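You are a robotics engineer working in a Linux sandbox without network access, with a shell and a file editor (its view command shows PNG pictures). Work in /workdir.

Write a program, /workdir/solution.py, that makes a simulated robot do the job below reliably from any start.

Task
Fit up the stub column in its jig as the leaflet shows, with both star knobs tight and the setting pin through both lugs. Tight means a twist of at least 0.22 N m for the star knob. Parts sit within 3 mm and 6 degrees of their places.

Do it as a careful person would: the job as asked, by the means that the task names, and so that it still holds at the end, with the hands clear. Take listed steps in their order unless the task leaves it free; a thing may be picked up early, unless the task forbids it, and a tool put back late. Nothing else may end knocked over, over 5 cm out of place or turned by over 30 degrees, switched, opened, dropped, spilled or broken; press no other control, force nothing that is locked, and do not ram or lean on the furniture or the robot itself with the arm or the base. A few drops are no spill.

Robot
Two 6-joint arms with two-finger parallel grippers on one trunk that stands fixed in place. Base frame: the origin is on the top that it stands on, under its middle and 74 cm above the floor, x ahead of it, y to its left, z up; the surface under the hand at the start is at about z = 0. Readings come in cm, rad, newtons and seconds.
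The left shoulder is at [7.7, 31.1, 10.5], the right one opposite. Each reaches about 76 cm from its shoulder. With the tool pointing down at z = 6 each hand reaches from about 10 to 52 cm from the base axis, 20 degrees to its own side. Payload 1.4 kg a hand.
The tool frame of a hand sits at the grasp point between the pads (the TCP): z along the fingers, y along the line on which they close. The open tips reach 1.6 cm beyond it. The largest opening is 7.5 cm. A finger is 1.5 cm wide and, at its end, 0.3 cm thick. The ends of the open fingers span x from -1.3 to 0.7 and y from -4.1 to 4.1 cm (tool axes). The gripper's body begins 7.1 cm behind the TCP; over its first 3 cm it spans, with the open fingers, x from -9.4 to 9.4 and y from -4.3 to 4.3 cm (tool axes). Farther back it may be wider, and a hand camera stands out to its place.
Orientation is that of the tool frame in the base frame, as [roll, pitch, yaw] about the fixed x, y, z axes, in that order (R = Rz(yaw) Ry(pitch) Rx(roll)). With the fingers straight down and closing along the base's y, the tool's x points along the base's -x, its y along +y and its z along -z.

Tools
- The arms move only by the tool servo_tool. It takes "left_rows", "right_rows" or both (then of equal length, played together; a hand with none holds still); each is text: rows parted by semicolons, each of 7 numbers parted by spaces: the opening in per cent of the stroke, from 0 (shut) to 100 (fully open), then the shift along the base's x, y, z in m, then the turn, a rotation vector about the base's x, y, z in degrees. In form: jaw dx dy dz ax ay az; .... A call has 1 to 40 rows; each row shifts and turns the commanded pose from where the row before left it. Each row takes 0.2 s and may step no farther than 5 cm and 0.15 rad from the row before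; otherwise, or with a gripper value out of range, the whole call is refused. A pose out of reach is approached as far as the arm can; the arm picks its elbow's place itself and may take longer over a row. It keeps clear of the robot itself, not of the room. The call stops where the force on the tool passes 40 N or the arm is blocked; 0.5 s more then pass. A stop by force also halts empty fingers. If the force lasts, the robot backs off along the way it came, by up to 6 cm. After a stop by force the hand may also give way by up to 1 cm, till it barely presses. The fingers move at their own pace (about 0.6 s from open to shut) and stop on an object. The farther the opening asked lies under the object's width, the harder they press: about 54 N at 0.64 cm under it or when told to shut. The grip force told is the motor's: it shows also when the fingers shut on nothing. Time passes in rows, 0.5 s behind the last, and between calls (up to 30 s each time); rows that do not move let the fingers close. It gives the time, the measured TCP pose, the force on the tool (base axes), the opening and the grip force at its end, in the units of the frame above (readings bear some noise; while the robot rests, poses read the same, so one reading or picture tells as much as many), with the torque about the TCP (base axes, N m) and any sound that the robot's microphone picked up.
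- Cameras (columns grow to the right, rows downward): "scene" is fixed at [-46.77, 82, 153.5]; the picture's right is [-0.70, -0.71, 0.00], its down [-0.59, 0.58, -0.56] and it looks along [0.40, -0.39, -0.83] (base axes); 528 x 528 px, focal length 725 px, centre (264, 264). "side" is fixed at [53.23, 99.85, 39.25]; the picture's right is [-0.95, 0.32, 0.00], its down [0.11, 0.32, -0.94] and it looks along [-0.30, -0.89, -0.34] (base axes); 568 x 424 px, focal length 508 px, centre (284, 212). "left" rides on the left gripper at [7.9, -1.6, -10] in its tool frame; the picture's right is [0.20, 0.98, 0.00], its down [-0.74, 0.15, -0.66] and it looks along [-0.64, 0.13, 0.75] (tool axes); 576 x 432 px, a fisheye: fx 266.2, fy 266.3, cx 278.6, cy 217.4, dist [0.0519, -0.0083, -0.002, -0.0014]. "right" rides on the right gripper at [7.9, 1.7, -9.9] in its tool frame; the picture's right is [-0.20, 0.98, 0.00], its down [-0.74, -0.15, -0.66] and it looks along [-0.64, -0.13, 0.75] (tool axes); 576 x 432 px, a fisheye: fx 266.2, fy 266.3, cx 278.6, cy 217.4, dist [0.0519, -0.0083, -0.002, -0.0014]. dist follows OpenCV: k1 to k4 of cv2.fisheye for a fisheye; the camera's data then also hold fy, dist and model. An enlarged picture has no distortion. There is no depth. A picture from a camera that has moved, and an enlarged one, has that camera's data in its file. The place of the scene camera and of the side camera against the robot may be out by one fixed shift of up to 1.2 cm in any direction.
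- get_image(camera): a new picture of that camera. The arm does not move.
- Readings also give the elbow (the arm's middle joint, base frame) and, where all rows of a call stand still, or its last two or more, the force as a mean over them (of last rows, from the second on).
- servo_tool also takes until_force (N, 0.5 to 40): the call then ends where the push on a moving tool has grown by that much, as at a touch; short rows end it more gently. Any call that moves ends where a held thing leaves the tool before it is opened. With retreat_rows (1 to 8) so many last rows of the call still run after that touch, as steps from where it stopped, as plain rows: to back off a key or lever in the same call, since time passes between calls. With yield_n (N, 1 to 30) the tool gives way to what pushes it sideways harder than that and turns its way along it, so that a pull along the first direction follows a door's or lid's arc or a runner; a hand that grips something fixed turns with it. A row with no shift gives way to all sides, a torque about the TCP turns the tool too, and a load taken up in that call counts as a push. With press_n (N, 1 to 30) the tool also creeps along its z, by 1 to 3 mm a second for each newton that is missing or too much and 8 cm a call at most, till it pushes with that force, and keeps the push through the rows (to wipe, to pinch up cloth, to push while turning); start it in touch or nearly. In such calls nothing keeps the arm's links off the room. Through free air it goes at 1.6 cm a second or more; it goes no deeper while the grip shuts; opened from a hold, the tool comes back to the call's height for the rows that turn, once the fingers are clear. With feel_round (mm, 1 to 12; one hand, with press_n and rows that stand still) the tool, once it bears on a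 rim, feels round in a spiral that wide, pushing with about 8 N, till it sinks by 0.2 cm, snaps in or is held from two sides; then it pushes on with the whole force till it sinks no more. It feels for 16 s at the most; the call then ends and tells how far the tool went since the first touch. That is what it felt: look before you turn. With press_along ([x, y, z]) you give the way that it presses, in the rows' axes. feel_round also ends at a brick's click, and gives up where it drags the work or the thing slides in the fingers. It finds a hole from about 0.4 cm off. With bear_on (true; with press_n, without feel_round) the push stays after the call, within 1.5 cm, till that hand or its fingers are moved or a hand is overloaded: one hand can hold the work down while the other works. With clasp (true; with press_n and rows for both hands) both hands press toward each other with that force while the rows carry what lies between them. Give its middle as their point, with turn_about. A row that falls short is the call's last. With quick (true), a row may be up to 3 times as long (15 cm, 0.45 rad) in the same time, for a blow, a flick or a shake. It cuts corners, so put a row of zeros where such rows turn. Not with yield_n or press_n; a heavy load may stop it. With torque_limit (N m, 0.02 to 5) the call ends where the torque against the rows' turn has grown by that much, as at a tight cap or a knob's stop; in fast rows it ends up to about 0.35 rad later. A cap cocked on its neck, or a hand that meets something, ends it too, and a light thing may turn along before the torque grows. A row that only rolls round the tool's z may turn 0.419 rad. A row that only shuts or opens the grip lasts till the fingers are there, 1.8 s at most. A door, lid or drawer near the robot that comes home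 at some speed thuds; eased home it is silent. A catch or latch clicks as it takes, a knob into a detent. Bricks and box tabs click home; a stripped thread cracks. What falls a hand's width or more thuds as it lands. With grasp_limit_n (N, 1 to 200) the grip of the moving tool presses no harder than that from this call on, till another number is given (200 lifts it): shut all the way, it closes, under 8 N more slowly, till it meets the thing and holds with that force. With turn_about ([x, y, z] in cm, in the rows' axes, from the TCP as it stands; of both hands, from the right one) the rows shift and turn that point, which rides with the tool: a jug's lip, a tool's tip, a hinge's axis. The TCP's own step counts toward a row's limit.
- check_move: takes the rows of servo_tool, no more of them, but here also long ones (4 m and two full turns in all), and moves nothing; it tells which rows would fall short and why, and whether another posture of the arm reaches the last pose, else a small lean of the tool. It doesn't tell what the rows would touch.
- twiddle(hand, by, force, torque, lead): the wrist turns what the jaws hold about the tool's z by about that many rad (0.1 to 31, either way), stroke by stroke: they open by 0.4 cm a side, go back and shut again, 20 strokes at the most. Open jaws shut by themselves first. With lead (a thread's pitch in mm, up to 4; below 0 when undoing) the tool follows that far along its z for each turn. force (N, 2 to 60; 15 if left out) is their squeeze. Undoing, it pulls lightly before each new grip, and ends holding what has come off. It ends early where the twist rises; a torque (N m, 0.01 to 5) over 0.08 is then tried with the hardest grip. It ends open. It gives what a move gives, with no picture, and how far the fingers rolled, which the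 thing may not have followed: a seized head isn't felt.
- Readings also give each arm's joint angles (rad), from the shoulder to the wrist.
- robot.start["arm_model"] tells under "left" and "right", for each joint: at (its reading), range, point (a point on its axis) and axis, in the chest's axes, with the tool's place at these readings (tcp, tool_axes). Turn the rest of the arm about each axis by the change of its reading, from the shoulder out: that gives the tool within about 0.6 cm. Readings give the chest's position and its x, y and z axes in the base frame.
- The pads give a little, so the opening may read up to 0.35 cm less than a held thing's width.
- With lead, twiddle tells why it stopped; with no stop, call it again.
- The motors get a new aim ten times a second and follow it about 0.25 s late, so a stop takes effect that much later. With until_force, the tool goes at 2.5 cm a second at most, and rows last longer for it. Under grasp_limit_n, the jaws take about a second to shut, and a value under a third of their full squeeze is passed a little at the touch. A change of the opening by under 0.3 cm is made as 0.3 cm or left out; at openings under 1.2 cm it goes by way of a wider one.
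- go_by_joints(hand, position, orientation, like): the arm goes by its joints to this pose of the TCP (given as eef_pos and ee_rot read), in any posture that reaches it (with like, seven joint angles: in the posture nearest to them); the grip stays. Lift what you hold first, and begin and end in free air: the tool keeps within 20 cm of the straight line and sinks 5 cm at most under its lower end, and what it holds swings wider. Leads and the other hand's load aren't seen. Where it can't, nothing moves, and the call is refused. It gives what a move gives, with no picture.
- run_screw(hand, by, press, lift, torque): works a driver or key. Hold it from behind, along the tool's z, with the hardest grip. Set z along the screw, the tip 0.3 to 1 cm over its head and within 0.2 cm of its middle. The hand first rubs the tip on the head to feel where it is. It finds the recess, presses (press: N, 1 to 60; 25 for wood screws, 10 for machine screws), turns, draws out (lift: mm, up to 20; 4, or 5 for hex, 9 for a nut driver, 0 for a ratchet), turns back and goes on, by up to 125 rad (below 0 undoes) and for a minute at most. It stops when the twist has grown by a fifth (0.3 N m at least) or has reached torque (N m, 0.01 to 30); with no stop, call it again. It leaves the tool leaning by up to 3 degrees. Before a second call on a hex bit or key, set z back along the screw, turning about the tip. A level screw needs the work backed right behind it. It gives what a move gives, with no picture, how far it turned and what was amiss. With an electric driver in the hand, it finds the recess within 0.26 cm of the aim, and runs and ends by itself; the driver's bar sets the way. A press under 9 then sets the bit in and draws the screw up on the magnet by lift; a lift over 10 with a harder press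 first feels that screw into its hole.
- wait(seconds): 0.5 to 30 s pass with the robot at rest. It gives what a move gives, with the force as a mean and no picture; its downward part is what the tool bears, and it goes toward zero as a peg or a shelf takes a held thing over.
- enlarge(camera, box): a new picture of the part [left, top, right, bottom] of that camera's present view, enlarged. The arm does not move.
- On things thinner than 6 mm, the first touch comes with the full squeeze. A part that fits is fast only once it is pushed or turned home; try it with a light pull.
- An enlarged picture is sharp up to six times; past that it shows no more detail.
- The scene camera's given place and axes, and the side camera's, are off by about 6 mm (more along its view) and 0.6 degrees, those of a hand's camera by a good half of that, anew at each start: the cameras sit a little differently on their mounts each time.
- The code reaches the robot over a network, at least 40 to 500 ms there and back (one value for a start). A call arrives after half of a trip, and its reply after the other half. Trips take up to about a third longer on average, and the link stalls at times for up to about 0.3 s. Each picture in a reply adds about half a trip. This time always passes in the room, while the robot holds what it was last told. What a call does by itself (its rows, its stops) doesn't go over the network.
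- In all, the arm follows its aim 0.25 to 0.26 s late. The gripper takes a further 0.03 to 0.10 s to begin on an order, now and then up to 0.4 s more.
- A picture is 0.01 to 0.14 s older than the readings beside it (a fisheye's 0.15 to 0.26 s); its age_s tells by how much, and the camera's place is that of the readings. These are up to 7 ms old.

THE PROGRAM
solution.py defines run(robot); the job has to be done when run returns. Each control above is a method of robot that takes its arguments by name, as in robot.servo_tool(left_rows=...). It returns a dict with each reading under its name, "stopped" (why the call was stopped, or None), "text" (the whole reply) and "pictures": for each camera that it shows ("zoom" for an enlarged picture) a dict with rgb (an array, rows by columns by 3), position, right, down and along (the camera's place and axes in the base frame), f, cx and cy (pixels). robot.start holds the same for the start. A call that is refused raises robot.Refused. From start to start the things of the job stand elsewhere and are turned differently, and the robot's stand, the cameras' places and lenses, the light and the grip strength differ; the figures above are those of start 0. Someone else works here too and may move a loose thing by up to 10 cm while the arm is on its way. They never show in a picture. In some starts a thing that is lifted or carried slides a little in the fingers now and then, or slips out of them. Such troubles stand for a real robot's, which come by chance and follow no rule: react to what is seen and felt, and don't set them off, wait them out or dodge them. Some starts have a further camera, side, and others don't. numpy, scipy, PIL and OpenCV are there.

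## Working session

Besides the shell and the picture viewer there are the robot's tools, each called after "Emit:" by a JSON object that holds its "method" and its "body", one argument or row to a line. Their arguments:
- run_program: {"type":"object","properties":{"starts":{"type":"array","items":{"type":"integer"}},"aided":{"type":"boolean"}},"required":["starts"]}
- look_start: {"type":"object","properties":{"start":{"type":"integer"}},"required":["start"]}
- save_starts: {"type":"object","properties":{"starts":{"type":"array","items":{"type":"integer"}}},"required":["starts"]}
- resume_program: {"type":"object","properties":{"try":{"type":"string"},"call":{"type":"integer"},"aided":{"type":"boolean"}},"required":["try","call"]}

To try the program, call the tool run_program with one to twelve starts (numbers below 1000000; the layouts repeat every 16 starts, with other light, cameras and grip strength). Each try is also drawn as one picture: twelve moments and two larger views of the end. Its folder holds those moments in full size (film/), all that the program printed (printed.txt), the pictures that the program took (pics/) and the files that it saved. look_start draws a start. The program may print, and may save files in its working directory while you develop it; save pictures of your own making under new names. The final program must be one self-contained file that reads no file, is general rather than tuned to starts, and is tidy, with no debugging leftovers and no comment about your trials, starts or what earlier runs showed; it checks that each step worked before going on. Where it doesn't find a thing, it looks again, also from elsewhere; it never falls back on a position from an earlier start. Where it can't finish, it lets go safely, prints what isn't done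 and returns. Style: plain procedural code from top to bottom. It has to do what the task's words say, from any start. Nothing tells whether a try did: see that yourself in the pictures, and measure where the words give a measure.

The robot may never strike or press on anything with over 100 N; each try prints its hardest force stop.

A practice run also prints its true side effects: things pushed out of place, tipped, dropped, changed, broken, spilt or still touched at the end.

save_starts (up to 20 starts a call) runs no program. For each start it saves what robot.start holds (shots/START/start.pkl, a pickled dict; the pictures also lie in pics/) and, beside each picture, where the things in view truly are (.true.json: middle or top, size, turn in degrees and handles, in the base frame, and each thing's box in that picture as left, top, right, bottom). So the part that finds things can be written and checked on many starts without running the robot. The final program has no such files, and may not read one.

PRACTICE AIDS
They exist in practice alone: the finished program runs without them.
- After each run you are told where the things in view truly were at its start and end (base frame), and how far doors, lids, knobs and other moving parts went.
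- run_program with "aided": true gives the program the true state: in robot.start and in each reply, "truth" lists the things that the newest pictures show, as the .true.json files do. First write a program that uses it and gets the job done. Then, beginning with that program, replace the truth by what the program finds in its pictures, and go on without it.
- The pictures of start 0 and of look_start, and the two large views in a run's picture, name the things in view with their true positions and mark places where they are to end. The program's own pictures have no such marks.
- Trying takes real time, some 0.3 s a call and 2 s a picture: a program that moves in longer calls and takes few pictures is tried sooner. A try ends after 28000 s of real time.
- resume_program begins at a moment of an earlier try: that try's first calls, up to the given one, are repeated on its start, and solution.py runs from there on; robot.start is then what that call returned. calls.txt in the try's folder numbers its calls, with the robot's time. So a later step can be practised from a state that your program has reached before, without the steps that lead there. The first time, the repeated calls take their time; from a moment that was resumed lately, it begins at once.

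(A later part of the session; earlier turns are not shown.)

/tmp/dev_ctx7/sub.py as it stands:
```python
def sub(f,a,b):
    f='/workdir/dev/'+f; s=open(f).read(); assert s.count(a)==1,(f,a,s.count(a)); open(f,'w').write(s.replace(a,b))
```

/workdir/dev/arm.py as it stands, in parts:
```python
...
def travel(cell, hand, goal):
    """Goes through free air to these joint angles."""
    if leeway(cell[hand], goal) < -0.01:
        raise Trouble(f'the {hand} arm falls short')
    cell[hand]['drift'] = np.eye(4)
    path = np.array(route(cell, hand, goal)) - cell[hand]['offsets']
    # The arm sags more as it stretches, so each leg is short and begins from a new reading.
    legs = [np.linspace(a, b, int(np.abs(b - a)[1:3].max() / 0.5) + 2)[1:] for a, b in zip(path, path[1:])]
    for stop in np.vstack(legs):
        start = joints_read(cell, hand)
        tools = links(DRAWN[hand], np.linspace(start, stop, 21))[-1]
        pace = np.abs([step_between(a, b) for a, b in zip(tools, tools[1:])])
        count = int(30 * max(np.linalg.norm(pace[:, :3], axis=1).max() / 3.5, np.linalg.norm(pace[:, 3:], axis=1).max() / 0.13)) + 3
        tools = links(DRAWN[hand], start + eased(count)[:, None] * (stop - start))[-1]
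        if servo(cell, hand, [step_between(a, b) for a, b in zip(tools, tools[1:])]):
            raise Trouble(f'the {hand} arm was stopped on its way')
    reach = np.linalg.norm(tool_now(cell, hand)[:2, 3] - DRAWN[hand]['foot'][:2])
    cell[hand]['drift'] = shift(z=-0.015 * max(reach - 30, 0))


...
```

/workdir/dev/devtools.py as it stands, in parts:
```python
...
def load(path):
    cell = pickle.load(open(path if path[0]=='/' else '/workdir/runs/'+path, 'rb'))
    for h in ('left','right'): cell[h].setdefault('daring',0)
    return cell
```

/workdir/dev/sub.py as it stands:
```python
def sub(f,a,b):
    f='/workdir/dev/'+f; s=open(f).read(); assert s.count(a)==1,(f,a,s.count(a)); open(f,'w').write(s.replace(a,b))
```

View /tmp/a.png

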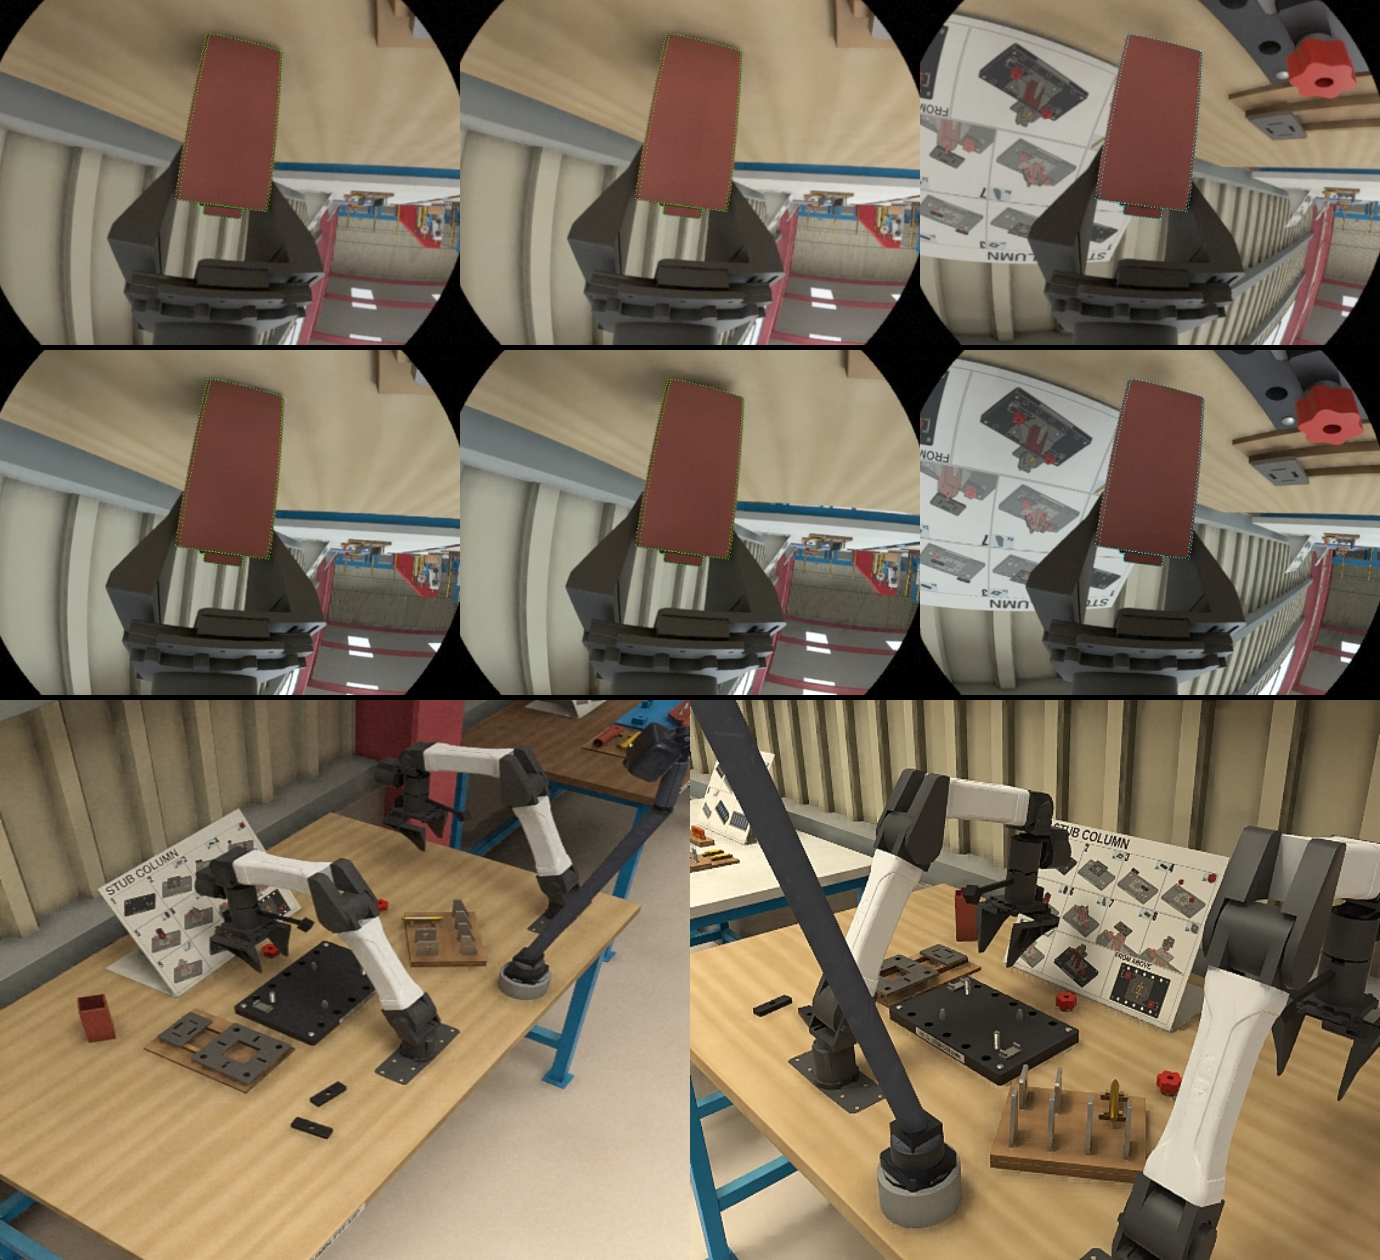

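```bash
cd /workdir/dev; python - <<'E'
from sub import sub
sub('arm.py','''    """Goes through free air to these joint angles."""
    if leeway''','''    """Goes through free air to these joint angles, more slowly with a load."""
    if leeway''')
sub('arm.py','''    # The arm sags more as it stretches''','''    rows = 45 if any(thing['parent'] == hand for thing in cell['things'].values()) else 30
    # The arm sags more as it stretches''')
sub('arm.py','count = int(30 * max(np.linalg.norm(pace','count = int(rows * max(np.linalg.norm(pace')
E
cd ..; for r in 050_start433 050_start439; do echo == $r; grep -E "^(TROUBLE|SLID|PICK|DONE|RECOGNISE|MEET|DRAG|STOP.*held)" runs/$r/log.txt | awk '/DONE post/{p=1} p' | cut -c1-140 | awk '/DONE head/{exit} {print}'; done
```

```text
== 050_start433
DONE post t 1467.9
PICK gusset 4 right lean 45 cost 12.16 t 1467.9
DONE gusset 4 t 1539.3
PICK gusset 4 left lean 7 cost 8.06 t 1539.3
DONE gusset 4 t 1650.5
PICK gusset 2 right lean -12 cost 9.5 t 1650.5
DONE gusset 2 t 1716.2
PICK gusset 2 left lean 45 cost 2.41 t 1716.2
TROUBLE the gusset 2 is not where it was None 
PICK gusset 2 left lean 54 cost 3.61 t 1766.3
TROUBLE the left hand does not get to the gusset 2 None 
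PICK gusset 2 left lean 38 cost 4.06 t 1836.6
TROUBLE the gusset 2 is not where it was None 
DRAG gusset 2 left 42 [2.6 1.5 0. ] 2.94
RECOGNISE 186 gusset 2 0 [18.  -5.4  1.2] [0.84, 0.75, 0.81, 0.8] 0.84 160.0 [[ 0.52 -0.85  0.11]
RECOGNISE 187 gusset 2 1 [18.11 -5.79  1.65] [0.6, 0.58, 0.76, 0.47, 0.19, 0.24, 0.07, 0.13] 0.76 298.0 [[ 0.52 -0.86 -0.  ]
PICK gusset 2 right lean 0 cost 1.68 t 1986.5
MEET right 13.95 155 0 [ 0.14 -0.03  2.33 -0.26  0.87 -1.37] [-1.22  0.07  2.29 -0.6   0.63 -1.16]
TROUBLE the gusset 2 has shifted too far in the fingers None 
DONE gusset 2 t 2124.2
PICK gusset 2 left lean 45 cost 8.0 t 2124.2
DONE gusset 2 t 2189.1
PICK gusset 1 right lean 0 cost 6.85 t 2189.1
DONE gusset 1 t 2251.1
PICK gusset 1 right lean 45 cost 2.81 t 2251.1
DONE gusset 1 t 2333.6
PICK gusset 3 right lean 12 cost 9.18 t 2333.6
DONE gusset 3 t 2393.8
PICK gusset 3 right lean 45 cost 4.03 t 2393.8
DONE gusset 3 t 2505.8
PICK head left lean 24 cost 3.49 t 2505.8
== 050_start439
DONE post t 1599.1
PICK gusset 1 right lean 0 cost 9.44 t 1599.1
DONE gusset 1 t 1675.2
PICK gusset 1 left lean 0 cost 4.92 t 1675.2
DONE gusset 1 t 1772.7
PICK gusset 4 right lean 0 cost 7.35 t 1772.7
DONE gusset 4 t 1852.7
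PICK gusset 4 left lean 45 cost 2.82 t 1852.7
TROUBLE something holds the gusset 4 up None 
TROUBLE something holds the gusset 4 up None 
SLID gusset 4 [ 0.34 -0.02  0.71  0.09  1.79  0.81]
DONE gusset 4 t 2243.9
PICK gusset 4 left lean 54 cost 3.52 t 2243.9
DONE gusset 4 t 2322.6
PICK gusset 3 right lean 0 cost 7.29 t 2322.6
SLID gusset 3 [ 0.14  0.03 -0.24  0.12 -0.82  0.01]
DONE gusset 3 t 2392.1
PICK gusset 3 right lean 45 cost 2.61 t 2392.1
DONE gusset 3 t 2460.3
PICK gusset 2 right lean 0 cost 9.53 t 2460.3
STOP right stopped in row 5 (right hand): the held thing left the tool; the commanded pose is now the measured one [0.0, 0.3, 2.3] [15.77, -
TROUBLE something is in the way of the right hand stopped in row 5 (right hand): the held thing left the tool; the commanded pose is now the
RECOGNISE 238 gusset 2 0 [18.4 -4.2  1.2] [0.8, 0.73, 0.76, 0.8] 0.8 137.0 [[ 0.94 -0.02 -0.34]
RECOGNISE 239 gusset 2 1 [19.49 -4.34  1.43] [0.64, 0.32, 0.44, 0.71, 0.71, 0.64, 0.15, 0.17] 0.71 269.0 [[ 0.9   0.01  0.43]
PICK gusset 2 left lean -15 cost 4.18 t 2548.4
MEET left 15.1 70 -12 [-1.05  0.17  1.75  0.36  0.32 -0.54] [ 0.13  0.07  1.98  0.72  0.91 -1.26]
TROUBLE the gusset 2 is not where it was None 
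MEET left 15.61 89 -12 [-0.85 -0.32  2.31 -0.03  0.63 -0.71] [ 0.56  0.49  1.23  0.75  0.74 -1.21]
SLID gusset 2 [-0.38 -0.03  0.54 -0.28  1.84 -0.53]
SLID gusset 2 [ 0.2   0.06 -0.33  0.47 -1.21  0.28]
DONE gusset 2 t 2741.8
PICK gusset 2 left lean 0 cost 5.21 t 2741.8
DONE gusset 2 t 2878.5
PICK head left lean 12 cost 3.33 t 2878.5
```

```bash
cd /workdir && python dev/build.py && python -m py_compile final.py && wc final.py
```

```text
[] 2595 lines; longest 181
  2594  17639 132989 final.py
```

```bash
cd /workdir && sed -n 1,520p final.py
```

```text
"""Fits up the stub column: sole, straps, star knobs, post, gussets, head, lugs and setting pin.

The hand cameras find each thing by fitting its known edges to their pictures. The same fits calibrate the arms
on the jig, guide every grip and every seating, and check each step. Lengths are in cm and angles in degrees,
but for joint angles and twists, which are in rad.
"""
import contextlib
import itertools
import os

os.environ['OPENBLAS_NUM_THREADS'] = '1'

import cv2
import numpy as np
from scipy.optimize import least_squares
from scipy.spatial.transform import Rotation

cv2.setNumThreads(1)


# ---------------------------------------------------------------- poses (cm, degrees)

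def pose(position=(0, 0, 0), rotation=None):
    M = np.eye(4)
    M[:3, 3] = position
    if rotation is not None:
        M[:3, :3] = rotation
    return M


def shift(x=0.0, y=0.0, z=0.0):
    return pose((x, y, z))


def turn(axis, degrees):
    return pose(rotation=Rotation.from_euler(axis, degrees, degrees=True).as_matrix())


def flat(x, y, z, yaw):
    return shift(x, y, z) @ turn('z', yaw)


def inverse(M):
    return pose(-M[:3, :3].T @ M[:3, 3], M[:3, :3].T)


def apply(M, points):
    return np.asarray(points, float) @ M[:3, :3].T + M[:3, 3]


def from_twist(v):
    return pose(v[:3], Rotation.from_rotvec(v[3:]).as_matrix())


def to_twist(M):
    return np.r_[M[:3, 3], Rotation.from_matrix(M[:3, :3]).as_rotvec()]


def yaw_of(M):
    return np.degrees(np.arctan2(M[1, 0], M[0, 0]))


def wrap(angle, period=360.0):
    return (angle + period / 2) % period - period / 2


def unit(v):
    return v / (np.linalg.norm(v, axis=-1, keepdims=True) + 1e-12)


# ---------------------------------------------------------------- cameras

def camera_pose(picture):
    u, _, vt = np.linalg.svd(np.array([picture['right'], picture['down'], picture['along']], float).T)
    return pose(picture['position'], u @ vt)


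def project(picture, P):
    """Pixels of points given in the camera's own frame."""
    if 'dist' not in picture:
        return picture['f'] * P[..., :2] / np.maximum(P[..., 2:], 1e-3) + (picture['cx'], picture['cy'])
    r = np.hypot(P[..., 0], P[..., 1]) + 1e-9
    angle = np.minimum(np.arctan2(r, P[..., 2]), 1.5)
    k, a = picture['dist'], angle * angle
    scale = angle * (1 + a * (k[0] + a * (k[1] + a * (k[2] + a * k[3])))) / r
    return P[..., :2] * scale[..., None] * (picture['f'], picture['fy']) + (picture['cx'], picture['cy'])


def sight(picture, pixels):
    """Unit rays of pixels, in the camera's own frame."""
    xy = (np.asarray(pixels, float) - (picture['cx'], picture['cy'])) / (picture['f'], picture.get('fy', picture['f']))
    if 'dist' not in picture:
        return unit(np.concatenate([xy, np.ones_like(xy[..., :1])], -1))
    r = np.linalg.norm(xy, axis=-1, keepdims=True) + 1e-9
    angle, k = r.copy(), picture['dist']
    for _ in range(8):
        a = angle * angle
        angle = r / (1 + a * (k[0] + a * (k[1] + a * (k[2] + a * k[3]))))
    return np.concatenate([xy / r * np.sin(angle), np.cos(angle)], -1)


def on_level(picture, camera, pixels, z):
    d = sight(picture, pixels) @ camera[:3, :3].T
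    return camera[:3, 3] + d * ((z - camera[2, 3]) / np.minimum(d[..., 2], -1e-3))[..., None]


# ---------------------------------------------------------------- solids

def solid(faces):
    """A mesh from plane faces; each is a list of loops, the outer one anticlockwise from outside."""
    triangles, owner, normals, sides = [], [], [], {}
    for loops in faces:
        outer = np.array(loops[0], float)
        normal = unit(np.cross(outer, np.roll(outer, -1, 0)).sum(0))
        for loop in loops:
            loop = np.array(loop, float)
            for i in range(1, len(loop) - 1):
                triangles.append(loop[[0, i, i + 1]])
                owner.append(len(normals))
            for a, b in zip(loop, np.roll(loop, -1, 0)):
                key = frozenset((tuple(a.round(6)), tuple(b.round(6))))
                sides.setdefault(key, [a, b]).append(normal)
        normals.append(normal)
    edges = np.array([s for s in sides.values() if len(s) == 4])
    return {'triangles': np.array(triangles), 'owner': np.array(owner), 'normals': np.array(normals)[owner],
            'edges': edges[:, :2], 'beside': edges[:, 2:]}


def anticlockwise(outline):
    p = np.array(outline, float)
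    q = np.roll(p, -1, 0)
    return p if (p[:, 0] * q[:, 1] - p[:, 1] * q[:, 0]).sum() > 0 else p[::-1]


def prism(outline, z0, z1, holes=()):
    loops = [anticlockwise(outline)] + [anticlockwise(h)[::-1] for h in holes]
    faces = [[[(x, y, z1) for x, y in loop] for loop in loops], [[(x, y, z0) for x, y in loop[::-1]] for loop in loops]]
    for loop in loops:
        for a, b in zip(loop, np.roll(loop, -1, 0)):
            faces.append([[(*a, z0), (*b, z0), (*b, z1), (*a, z1)]])
    return solid(faces)


def loft(rings):
    """A solid through rings of points, each anticlockwise about the way to the next."""
    faces = [[rings[0][::-1]], [rings[-1]]]
    for low, high in zip(rings, rings[1:]):
        for i in range(len(low)):
            faces.append([[low[i - 1], low[i], high[i], high[i - 1]]])
    return solid(faces)


def circle(x, y, radius, n=20):
    a = np.arange(n) * 2 * np.pi / n
    return np.c_[x + radius * np.cos(a), y + radius * np.sin(a)]


def oblong(x, y, length, width, chamfer=0.0):
    a, b, c = length / 2, width / 2, chamfer
    if not c:
        return np.array([(-a, -b), (a, -b), (a, b), (-a, b)]) + (x, y)
    return np.array([(c - a, -b), (a - c, -b), (a, c - b), (a, b - c), (a - c, b), (c - a, b), (-a, b - c), (-a, c - b)]) + (x, y)


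def lathe(x, y, profile, n=20):
    return loft([[(*p, z) for p in circle(x, y, radius, n)] for radius, z in profile])


def moved(mesh, M):
    R = M[:3, :3].T
    return dict(mesh, triangles=apply(M, mesh['triangles']), edges=apply(M, mesh['edges']),
                normals=mesh['normals'] @ R, beside=mesh['beside'] @ R)


def joined(meshes):
    first = np.cumsum([0] + [m['owner'][-1] + 1 for m in meshes])
    whole = {key: np.concatenate([m[key] for m in meshes]) for key in ('triangles', 'normals', 'edges', 'beside')}
    return dict(whole, owner=np.concatenate([m['owner'] + n for m, n in zip(meshes, first)]))


def hidden(points, mesh, eye, slack=0.04):
    """Which points the mesh hides from the eye; all three are in one frame."""
    corners = mesh['triangles'] - eye
    depth = np.einsum('ij,ij->i', corners[:, 0], mesh['normals'])
    front = depth < 0
    covered = np.zeros(len(points), bool)
    if not front.any() or not len(points):
        return covered
    corners, normals, depth = corners[front], mesh['normals'][front], depth[front]
    distance = np.linalg.norm(points - eye, axis=1)
    rays = (points - eye) / distance[:, None]
    spokes = unit(corners.reshape(-1, 3))
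    middle = unit(spokes.mean(0))
    cone = (spokes @ middle).min()
    near = np.flatnonzero(rays @ middle >= (cone if cone > 0 else -1))
    rays = rays[near] + (1.1e-6, 2.3e-6, 0.7e-6)
    above = sum((rays @ np.cross(corners[:, i - 1], corners[:, i]).T > 0).astype(np.int8) for i in range(3))
    starts = np.flatnonzero(np.diff(mesh['owner'][front], prepend=-1))
    winding = np.add.reduceat((above == 0).astype(np.int8) - (above == 3), starts, axis=1)
    reach = depth[starts] / np.minimum(rays @ normals[starts].T, -1e-9)
    covered[near] = ((winding != 0) & (reach < distance[near, None] - slack)).any(1)
    return covered


# ---------------------------------------------------------------- the arms

SIDE = {'left': 1.0, 'right': -1.0}
DOWN = pose(rotation=np.diag([-1.0, 1.0, -1.0]))
UPPER_ARM, FOREARM, WRIST = 26.4, (24.5, 6.0), 7.4
DRAWN = {hand: {'foot': np.array([6, 30 * side, 10.5]), 'pads': np.array([-4.4, 0, -16.63])} for hand, side in SIDE.items()}
PARKED = {hand: np.array([0.5 * side, -0.35, 1.75, 1.2, 0, 0]) for hand, side in SIDE.items()}
LOWEST = np.array([-2.5, -1.536, 0.035, -1.536, -1.536, -2.06])
HIGHEST = np.array([2.5, 2.059, 3.054, 1.536, 1.536, 2.06])


def spin(axis, angle):
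    i, j = (axis + 1) % 3, (axis + 2) % 3
    M = np.zeros(np.shape(angle) + (4, 4))
    M[..., axis, axis] = M[..., 3, 3] = 1
    M[..., i, i] = M[..., j, j] = np.cos(angle)
    M[..., j, i] = np.sin(angle)
    M[..., i, j] = -M[..., j, i]
    return M


def links(arm, q):
    """The frames of the six joints and of the tool, for one set of angles or for many."""
    frames = [pose(arm['foot']) @ spin(2, q[..., 0])]
    frames.append(frames[-1] @ shift(2) @ spin(1, q[..., 1]))
    frames.append(frames[-1] @ shift(z=UPPER_ARM) @ spin(1, q[..., 2] - np.pi / 2))
    frames.append(frames[-1] @ shift(FOREARM[0], 0, FOREARM[1]) @ spin(1, q[..., 3] - np.pi / 2))
    frames.append(frames[-1] @ shift(z=-WRIST) @ spin(0, q[..., 4]))
    frames.append(frames[-1] @ spin(2, q[..., 5]))
    return frames + [frames[-1] @ pose(arm['pads']) @ DOWN]


def jacobian(arm, q):
    frames = links(arm, q)
    axes = np.array([frame[:3, axis] for frame, axis in zip(frames, (2, 1, 1, 1, 0, 2))])
    levers = frames[-1][:3, 3] - np.array([frame[:3, 3] for frame in frames[:6]])
    return np.vstack([np.cross(axes, levers).T, axes.T])


def joints_for(arm, tool):
    """The joint angles for a tool pose, limits aside; None beyond the arm's length."""
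    wrist = tool @ DOWN @ pose(-arm['pads'])
    x, y, z = wrist[:3, 3] - arm['foot']
    yaw = np.arctan2(y, x)
    R = spin(2, -yaw)[:3, :3] @ wrist[:3, :3]
    pitch = np.arctan2(R[0, 2], R[2, 2])
    r, z = np.hypot(x, y) - 2 + WRIST * np.sin(pitch), z + WRIST * np.cos(pitch)
    forearm = np.hypot(*FOREARM)
    cosine = (r * r + z * z - UPPER_ARM ** 2 - forearm ** 2) / (2 * UPPER_ARM * forearm)
    if abs(cosine) > 1:
        return None
    bend = np.arccos(cosine)
    shoulder = np.arctan2(r, z) - np.arctan2(forearm * np.sin(bend), UPPER_ARM + forearm * cosine)
    elbow = bend + np.arctan2(FOREARM[1], FOREARM[0])
    return np.array([yaw, shoulder, elbow, pitch + np.pi - shoulder - elbow,
                     -np.arcsin(np.clip(R[1, 2], -1, 1)), np.arctan2(R[1, 0], R[1, 1])])


def aimed(position, heading, lean=0.0):
    """A tool pose whose camera looks toward the heading; the fingers lean forward from straight down."""
    return flat(*position, heading) @ turn('y', -lean) @ DOWN


def tool_read(reply, hand):
    return pose(reply[hand + '_eef_pos'], Rotation.from_euler('xyz', reply[hand + '_ee_rot']).as_matrix())


# ---------------------------------------------------------------- fitting edges of known shapes to pictures
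# A scene maps names to nodes. A node stands at a pose in its parent's frame and may be moved by the fit;
# its doubt is a 6 x 6 root of the covariance of that pose.

ROUNDING = 0.012


def doubt(x=0.0, y=0.0, z=0.0, roll=0.0, pitch=0.0, yaw=0.0):
    return np.diag([x, y, z, *np.radians([roll, pitch, yaw])])


def node(parent, at, mesh=None, root=None, traced=True):
    return {'parent': parent, 'at': at, 'mesh': mesh, 'root': root, 'traced': traced, 'u': np.zeros(6)}


def lineage(scene, name):
    return [] if name is None else [name] + lineage(scene, scene[name]['parent'])


def local(n):
    return n['at'] if n['root'] is None else n['at'] @ from_twist(n['root'] @ n['u'])


def placed(scene, name):
    return np.eye(4) if name is None else placed(scene, scene[name]['parent']) @ local(scene[name])


def gradients(picture, blur):
    """Colour gradients of the picture, in units of what counts as a clear edge."""
    store = picture.setdefault('gradients', {})
    if blur not in store:
        image = cv2.GaussianBlur(16 * np.sqrt(picture['rgb'].astype(np.float32) + 6), (0, 0), blur)
        gx, gy = cv2.Sobel(image, -1, 1, 0), cv2.Sobel(image, -1, 0, 1)
        grain = np.median(np.linalg.norm(gx[::5, ::5], axis=2))
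        clear = max(3.5 * grain, 36 / (blur + 0.5))
        store[blur] = gx / clear, gy / clear
    return store[blur]


def in_picture(picture, pixels, border=3):
    height, width = picture['rgb'].shape[:2]
    inside = ((pixels > border) & (pixels < (width - border, height - border))).all(-1)
    if 'dist' in picture:
        inside &= np.linalg.norm(pixels - (picture['cx'], picture['cy']), axis=-1) < 1.03 * picture['f']
    return inside


def edge_points(picture, mesh, M, spacing):
    """Points along the mesh's edges that face the camera, with their ways, in the mesh's frame, and their edges' numbers."""
    edges, beside = mesh['edges'], mesh['beside']
    facing = np.einsum('ijk,ik->ij', beside, inverse(M)[:3, 3] - edges.mean(1)) > 0
    sharp = np.einsum('ij,ij->i', beside[:, 0], beside[:, 1]) < 0.8
    edges = edges[np.where(sharp, facing.any(1), facing[:, 0] != facing[:, 1])]
    ends = unit(apply(M, edges))
    length = picture['f'] * np.linalg.norm(ends[:, 1] - ends[:, 0], axis=1) / spacing
    marks = np.arange(0.5, length.sum())
    which = np.searchsorted(np.cumsum(length), marks)
    part = (np.cumsum(length)[which] - marks) / length[which]
    way = edges[which, 1] - edges[which, 0]
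    points = edges[which, 0] + way * part[:, None]
    seen = apply(M, points)
    keep = (seen[:, 2] > 1) & in_picture(picture, project(picture, seen))
    return points[keep], unit(way[keep]), which[keep]


def outline(scene, picture, camera, spacing):
    """The edge points that the camera should see: owner, place in the owner's frame, pixel and normal."""
    to_camera = inverse(placed(scene, camera))
    frames = {name: to_camera @ placed(scene, name) for name, n in scene.items() if n['mesh'] is not None}
    owner, edge, own, points, ways = [], [], [], [], []
    for name, M in frames.items():
        if scene[name]['traced']:
            P, way, which = edge_points(picture, scene[name]['mesh'], M, spacing)
            owner += [name] * len(P)
            edge += list(which)
            own.append(P)
            points.append(apply(M, P))
            ways.append(way @ M[:3, :3].T)
    owner, own, points, ways = np.array(owner, str), np.vstack(own), np.vstack(points), np.vstack(ways)
    keep = np.ones(len(points), bool)
    for name, M in frames.items():
        back = inverse(M)
        keep[keep] = ~hidden(apply(back, points[keep]), scene[name]['mesh'], back[:3, 3])
    pixels = project(picture, points[keep])
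    along = unit(project(picture, points[keep] + 0.01 * ways[keep]) - pixels)
    return {'owner': owner[keep], 'edge': np.array(edge)[keep], 'own': own[keep], 'points': points[keep], 'pixels': pixels,
            'normals': np.c_[-along[:, 1], along[:, 0]]}


def edges_near(picture, pixels, normals, radius):
    """Offsets along each normal, and strengths, of the best few edges that run the right way."""
    gx, gy = gradients(picture, 0.8 if radius < 8 else 1.4)
    steps = np.arange(-radius - 1, radius + 2)
    along = np.c_[normals[:, 1], -normals[:, 0]]
    across_sum = along_sum = 0
    for aside in (-1.5, 0, 1.5):
        at = (pixels[:, None] + normals[:, None] * steps[:, None] + along[:, None] * aside - 0.5).astype(np.float32)
        x, y = (cv2.remap(g, at[..., 0], at[..., 1], cv2.INTER_LINEAR) for g in (gx, gy))
        across_sum = across_sum + x * normals[:, :1, None] + y * normals[:, 1:, None]
        along_sum = along_sum + x * along[:, :1, None] + y * along[:, 1:, None]
    g = np.linalg.norm(across_sum, axis=2) / 3
    clean = g - np.linalg.norm(along_sum, axis=2) / 2
    before, here, after = g[:, :-2], g[:, 1:-1], g[:, 2:]
    strength = np.where((here >= after) & (here > before) & (clean[:, 1:-1] > 0.25), clean[:, 1:-1], 0)
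    offsets = steps[1:-1] + 0.5 * (before - after) / np.minimum(before - 2 * here + after, -1e-6)
    best = np.argsort(-strength, axis=1)[:, :4]
    strength = np.take_along_axis(strength, best, 1)
    return np.take_along_axis(offsets, best, 1).clip(-99, 99), strength / np.sqrt(1 + strength ** 2)


def fit(scene, views, radii, spacing=5):
    """Moves the doubtful nodes onto the edges in the views, each a picture and its camera's node."""
    free = [name for name, n in scene.items() if n['root'] is not None]
    for radius in radii:
        found = []
        for picture, camera in views:
            seen = outline(scene, picture, camera, spacing)
            if len(seen['own']):
                found.append((picture, camera, seen, *edges_near(picture, seen['pixels'], seen['normals'], radius)))
        for width in radius * np.array([0.6, 0.45, 0.33, 0.25]):
            H = np.eye(6 * len(free))
            b = -np.concatenate([scene[name]['u'] for name in free])
            poses = {name: placed(scene, name) for name in scene}
            support = {}
            for picture, camera, seen, offsets, strengths in found:
                to_camera = inverse(poses[camera])
                for name in np.unique(seen['owner']):
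                    rows = seen['owner'] == name
                    P, normals = apply(to_camera @ poses[name], seen['own'][rows]), seen['normals'][rows]
                    pixels = project(picture, P)
                    slope = np.stack([((project(picture, P + step) - pixels) * normals).sum(1) for step in 1e-3 * np.eye(3)], 1) * 1e3
                    misses = offsets[rows] - ((pixels - seen['pixels'][rows]) * normals).sum(1)[:, None]
                    likely = strengths[rows] * np.exp(-0.5 * (misses / width) ** 2)
                    pick = np.arange(len(P)), likely.argmax(1)
                    weight = likely[pick] / (likely[pick] + 0.25) / max(width, 1.0) ** 2
                    carriers, eyes = lineage(scene, name), lineage(scene, camera)
                    J = np.zeros((len(P), len(b)))
                    for k, other in enumerate(free):
                        sign = (other in carriers) - (other in eyes)
                        if sign:
                            M = to_camera @ poses[other]
                            pull = slope @ M[:3, :3]
                            J[:, 6 * k:6 * k + 6] = sign * np.c_[pull, np.cross(apply(inverse(M), P), pull)] @ scene[other]['root']
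                    # The points of one edge share an error, as edges are a little rounded.
                    terms = np.c_[J, misses[pick]]
                    starts = np.flatnonzero(np.diff(seen['edge'][rows], prepend=-1))
                    sums = np.add.reduceat(terms * weight[:, None], starts)
                    blunt = (ROUNDING * np.linalg.norm(slope, axis=1, keepdims=True)) ** 2
                    shared = np.add.reduceat(weight, starts) + 1 / blunt[starts, 0]
                    products = terms.T @ (terms * weight[:, None]) - sums.T @ (sums / shared[:, None])
                    H += products[:-1, :-1]
                    b += products[:-1, -1]
                    matched = (strengths[rows] * np.exp(-0.5 * misses ** 2 / (1 + blunt))).max(1).sum()
                    support[name] = support.get(name, 0) + np.array([matched, len(P)])
            for name, step in zip(free, np.linalg.solve(H, b).reshape(-1, 6)):
                scene[name]['u'] = scene[name]['u'] + step
    covariance = np.linalg.inv(H)
    for k, name in enumerate(free):
        root = scene[name]['root']
        scene[name]['covariance'] = root @ covariance[6 * k:6 * k + 6, 6 * k:6 * k + 6] @ root.T
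    for name, n in scene.items():
        n['matched'], n['expected'] = support.get(name, (0.0, 0.0))


def edge_maps(picture, blur):
    """For each of eight directions, how near each pixel is to an edge across that direction, from 0 to 255."""
    if 'maps' not in picture:
        gx, gy = gradients(picture, 0.8)
        xx, xy, yy = (gx * gx).sum(2), (gx * gy).sum(2), (gy * gy).sum(2)
        picture['maps'] = []
        for angle in np.arange(8) * np.pi / 8:
            c, s = np.float32(np.cos(angle)), np.float32(np.sin(angle))
            across = np.maximum(c * c * xx + 2 * c * s * xy + s * s * yy, 0)
            strength = np.maximum(np.sqrt(across) - 1.5 * np.sqrt(np.maximum(xx + yy - across, 0)) - 0.2, 0)
            picture['maps'].append((255 * strength / (1 + strength)).astype(np.uint8))
    reach = np.ones((2 * int(blur / 2) + 1,) * 2, np.uint8)
    maps = np.array([cv2.GaussianBlur(cv2.dilate(m, reach), (0, 0), blur) for m in picture['maps']])
    maps[:, [0, -1]] = maps[:, :, [0, -1]] = 0
    return maps


def search(scene, name, picture, camera, blurs=(6, 4, 2.5, 1.5, 1), count=1500):
    """Tries many poses of one node within its doubt and moves it to the one that meets most edges."""
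    n = scene[name]
    seen = outline(scene, picture, camera, 4)
    is_eye = name in lineage(scene, camera)
    rows = np.flatnonzero([(name in lineage(scene, owner)) != is_eye for owner in seen['owner']])
    if len(rows) < 8:
        return
    rows = rows[np.linspace(0, len(rows) - 1, min(len(rows), 260)).astype(int)]
    bins = np.round(np.arctan2(seen['normals'][rows, 1], seen['normals'][rows, 0]) / (np.pi / 8)).astype(int) % 8
    to_camera = inverse(placed(scene, camera))
    rest = to_camera @ placed(scene, n['parent']) @ n['at']
    now = to_camera @ placed(scene, name)
    own = apply(inverse(rest if is_eye else now), seen['points'][rows])
    height, width = picture['rgb'].shape[:2]
    rng = np.random.default_rng(0)
    used = np.abs(n['root']).sum(0) > 0
    tries = np.vstack([n['u'], rng.normal(size=(2 * count, 6)) * used])
    for blur in blurs:
        maps = edge_maps(picture, blur)
        for _ in range(2):
            twists = tries @ n['root'].T
            R = Rotation.from_rotvec(twists[:, 3:]).as_matrix()
            if is_eye:
                P = apply(now, (own - twists[:, None, :3]) @ R)
            else:
                P = apply(rest, own @ R.transpose(0, 2, 1) + twists[:, None, :3])
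            pixels = project(picture, P).astype(int)
            score = maps[bins, pixels[..., 1].clip(0, height - 1), pixels[..., 0].clip(0, width - 1)].mean(1) / 255
            order = np.argsort(0.002 * (tries ** 2).sum(1) - score)
            best = tries[order[:max(count // 25, 12)]]
            first, second, third = (best[rng.integers(len(best), size=count)] for _ in range(3))
            tries = np.vstack([best, first + rng.uniform(0.1, 0.7, (count, 1)) * (second - third)])
    n['u'] = best[0]


# ---------------------------------------------------------------- the shapes of things
# Each thing's frame lies on the face that it rests on. Blocks are what the arms keep clear of.

BOTH = (-1, 1)
UPRIGHT = turn('x', 90)
BOARD = turn('y', -32)


def jig_mesh():
    solids = [prism(oblong(0, 0, 19, 30, 0.4), 0, 2, [circle(a * 7.8, y, 0.8, 14) for a in BOTH for y in range(-10, 11, 5)])]
    for a in BOTH:
        solids += [lathe(a * 4.8, -a * 4.8, [(0.65, 2), (0.65, 2.9), (0.3, 3.72)], 14),
                   lathe(a * 4.5, a * 9, [(0.5, 2), (0.5, 4.62)], 14),
                   prism(oblong(a * 4.5, a * 12.1, 3.55, 1.8), 2, 2.58)]
        for b in BOTH:
            solids += [prism(oblong(a * 4.5 + b * 1.565, a * 12.1, 0.4, 1.55), 2.58, 3.2),
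                       prism(circle(a * 8.1, b * 13.6, 0.5, 14), 2, 2.03)]
    return joined(solids)


def holder_mesh():
    slots = [oblong(-4.25, 7.5 - 5 * k, 2.1, 0.7) for k in range(4)] + [oblong(4.25, 7.5 - 5 * k, 2.5, 0.7) for k in range(2)]
    solids = [prism(oblong(0, 0, 15.5, 20), 0, 2, slots)]
    for a in BOTH:
        solids.append(prism(oblong(4.25 + a * 2.3, -5.5, 0.8, 4), 2, 2.8))
        solids += [prism(oblong(4.25 + a * 2.3, -5.5 + b * 1.06, 0.8, 0.58), 2.8, 3.2) for b in BOTH]
    return joined(solids)


def rest_mesh():
    return joined([prism(oblong(0, 0, 15, 23.5), 0, 0.8)] + [prism(oblong(a * 3.05, 0, 1, 22.5), 0.8, 2) for a in BOTH])
```

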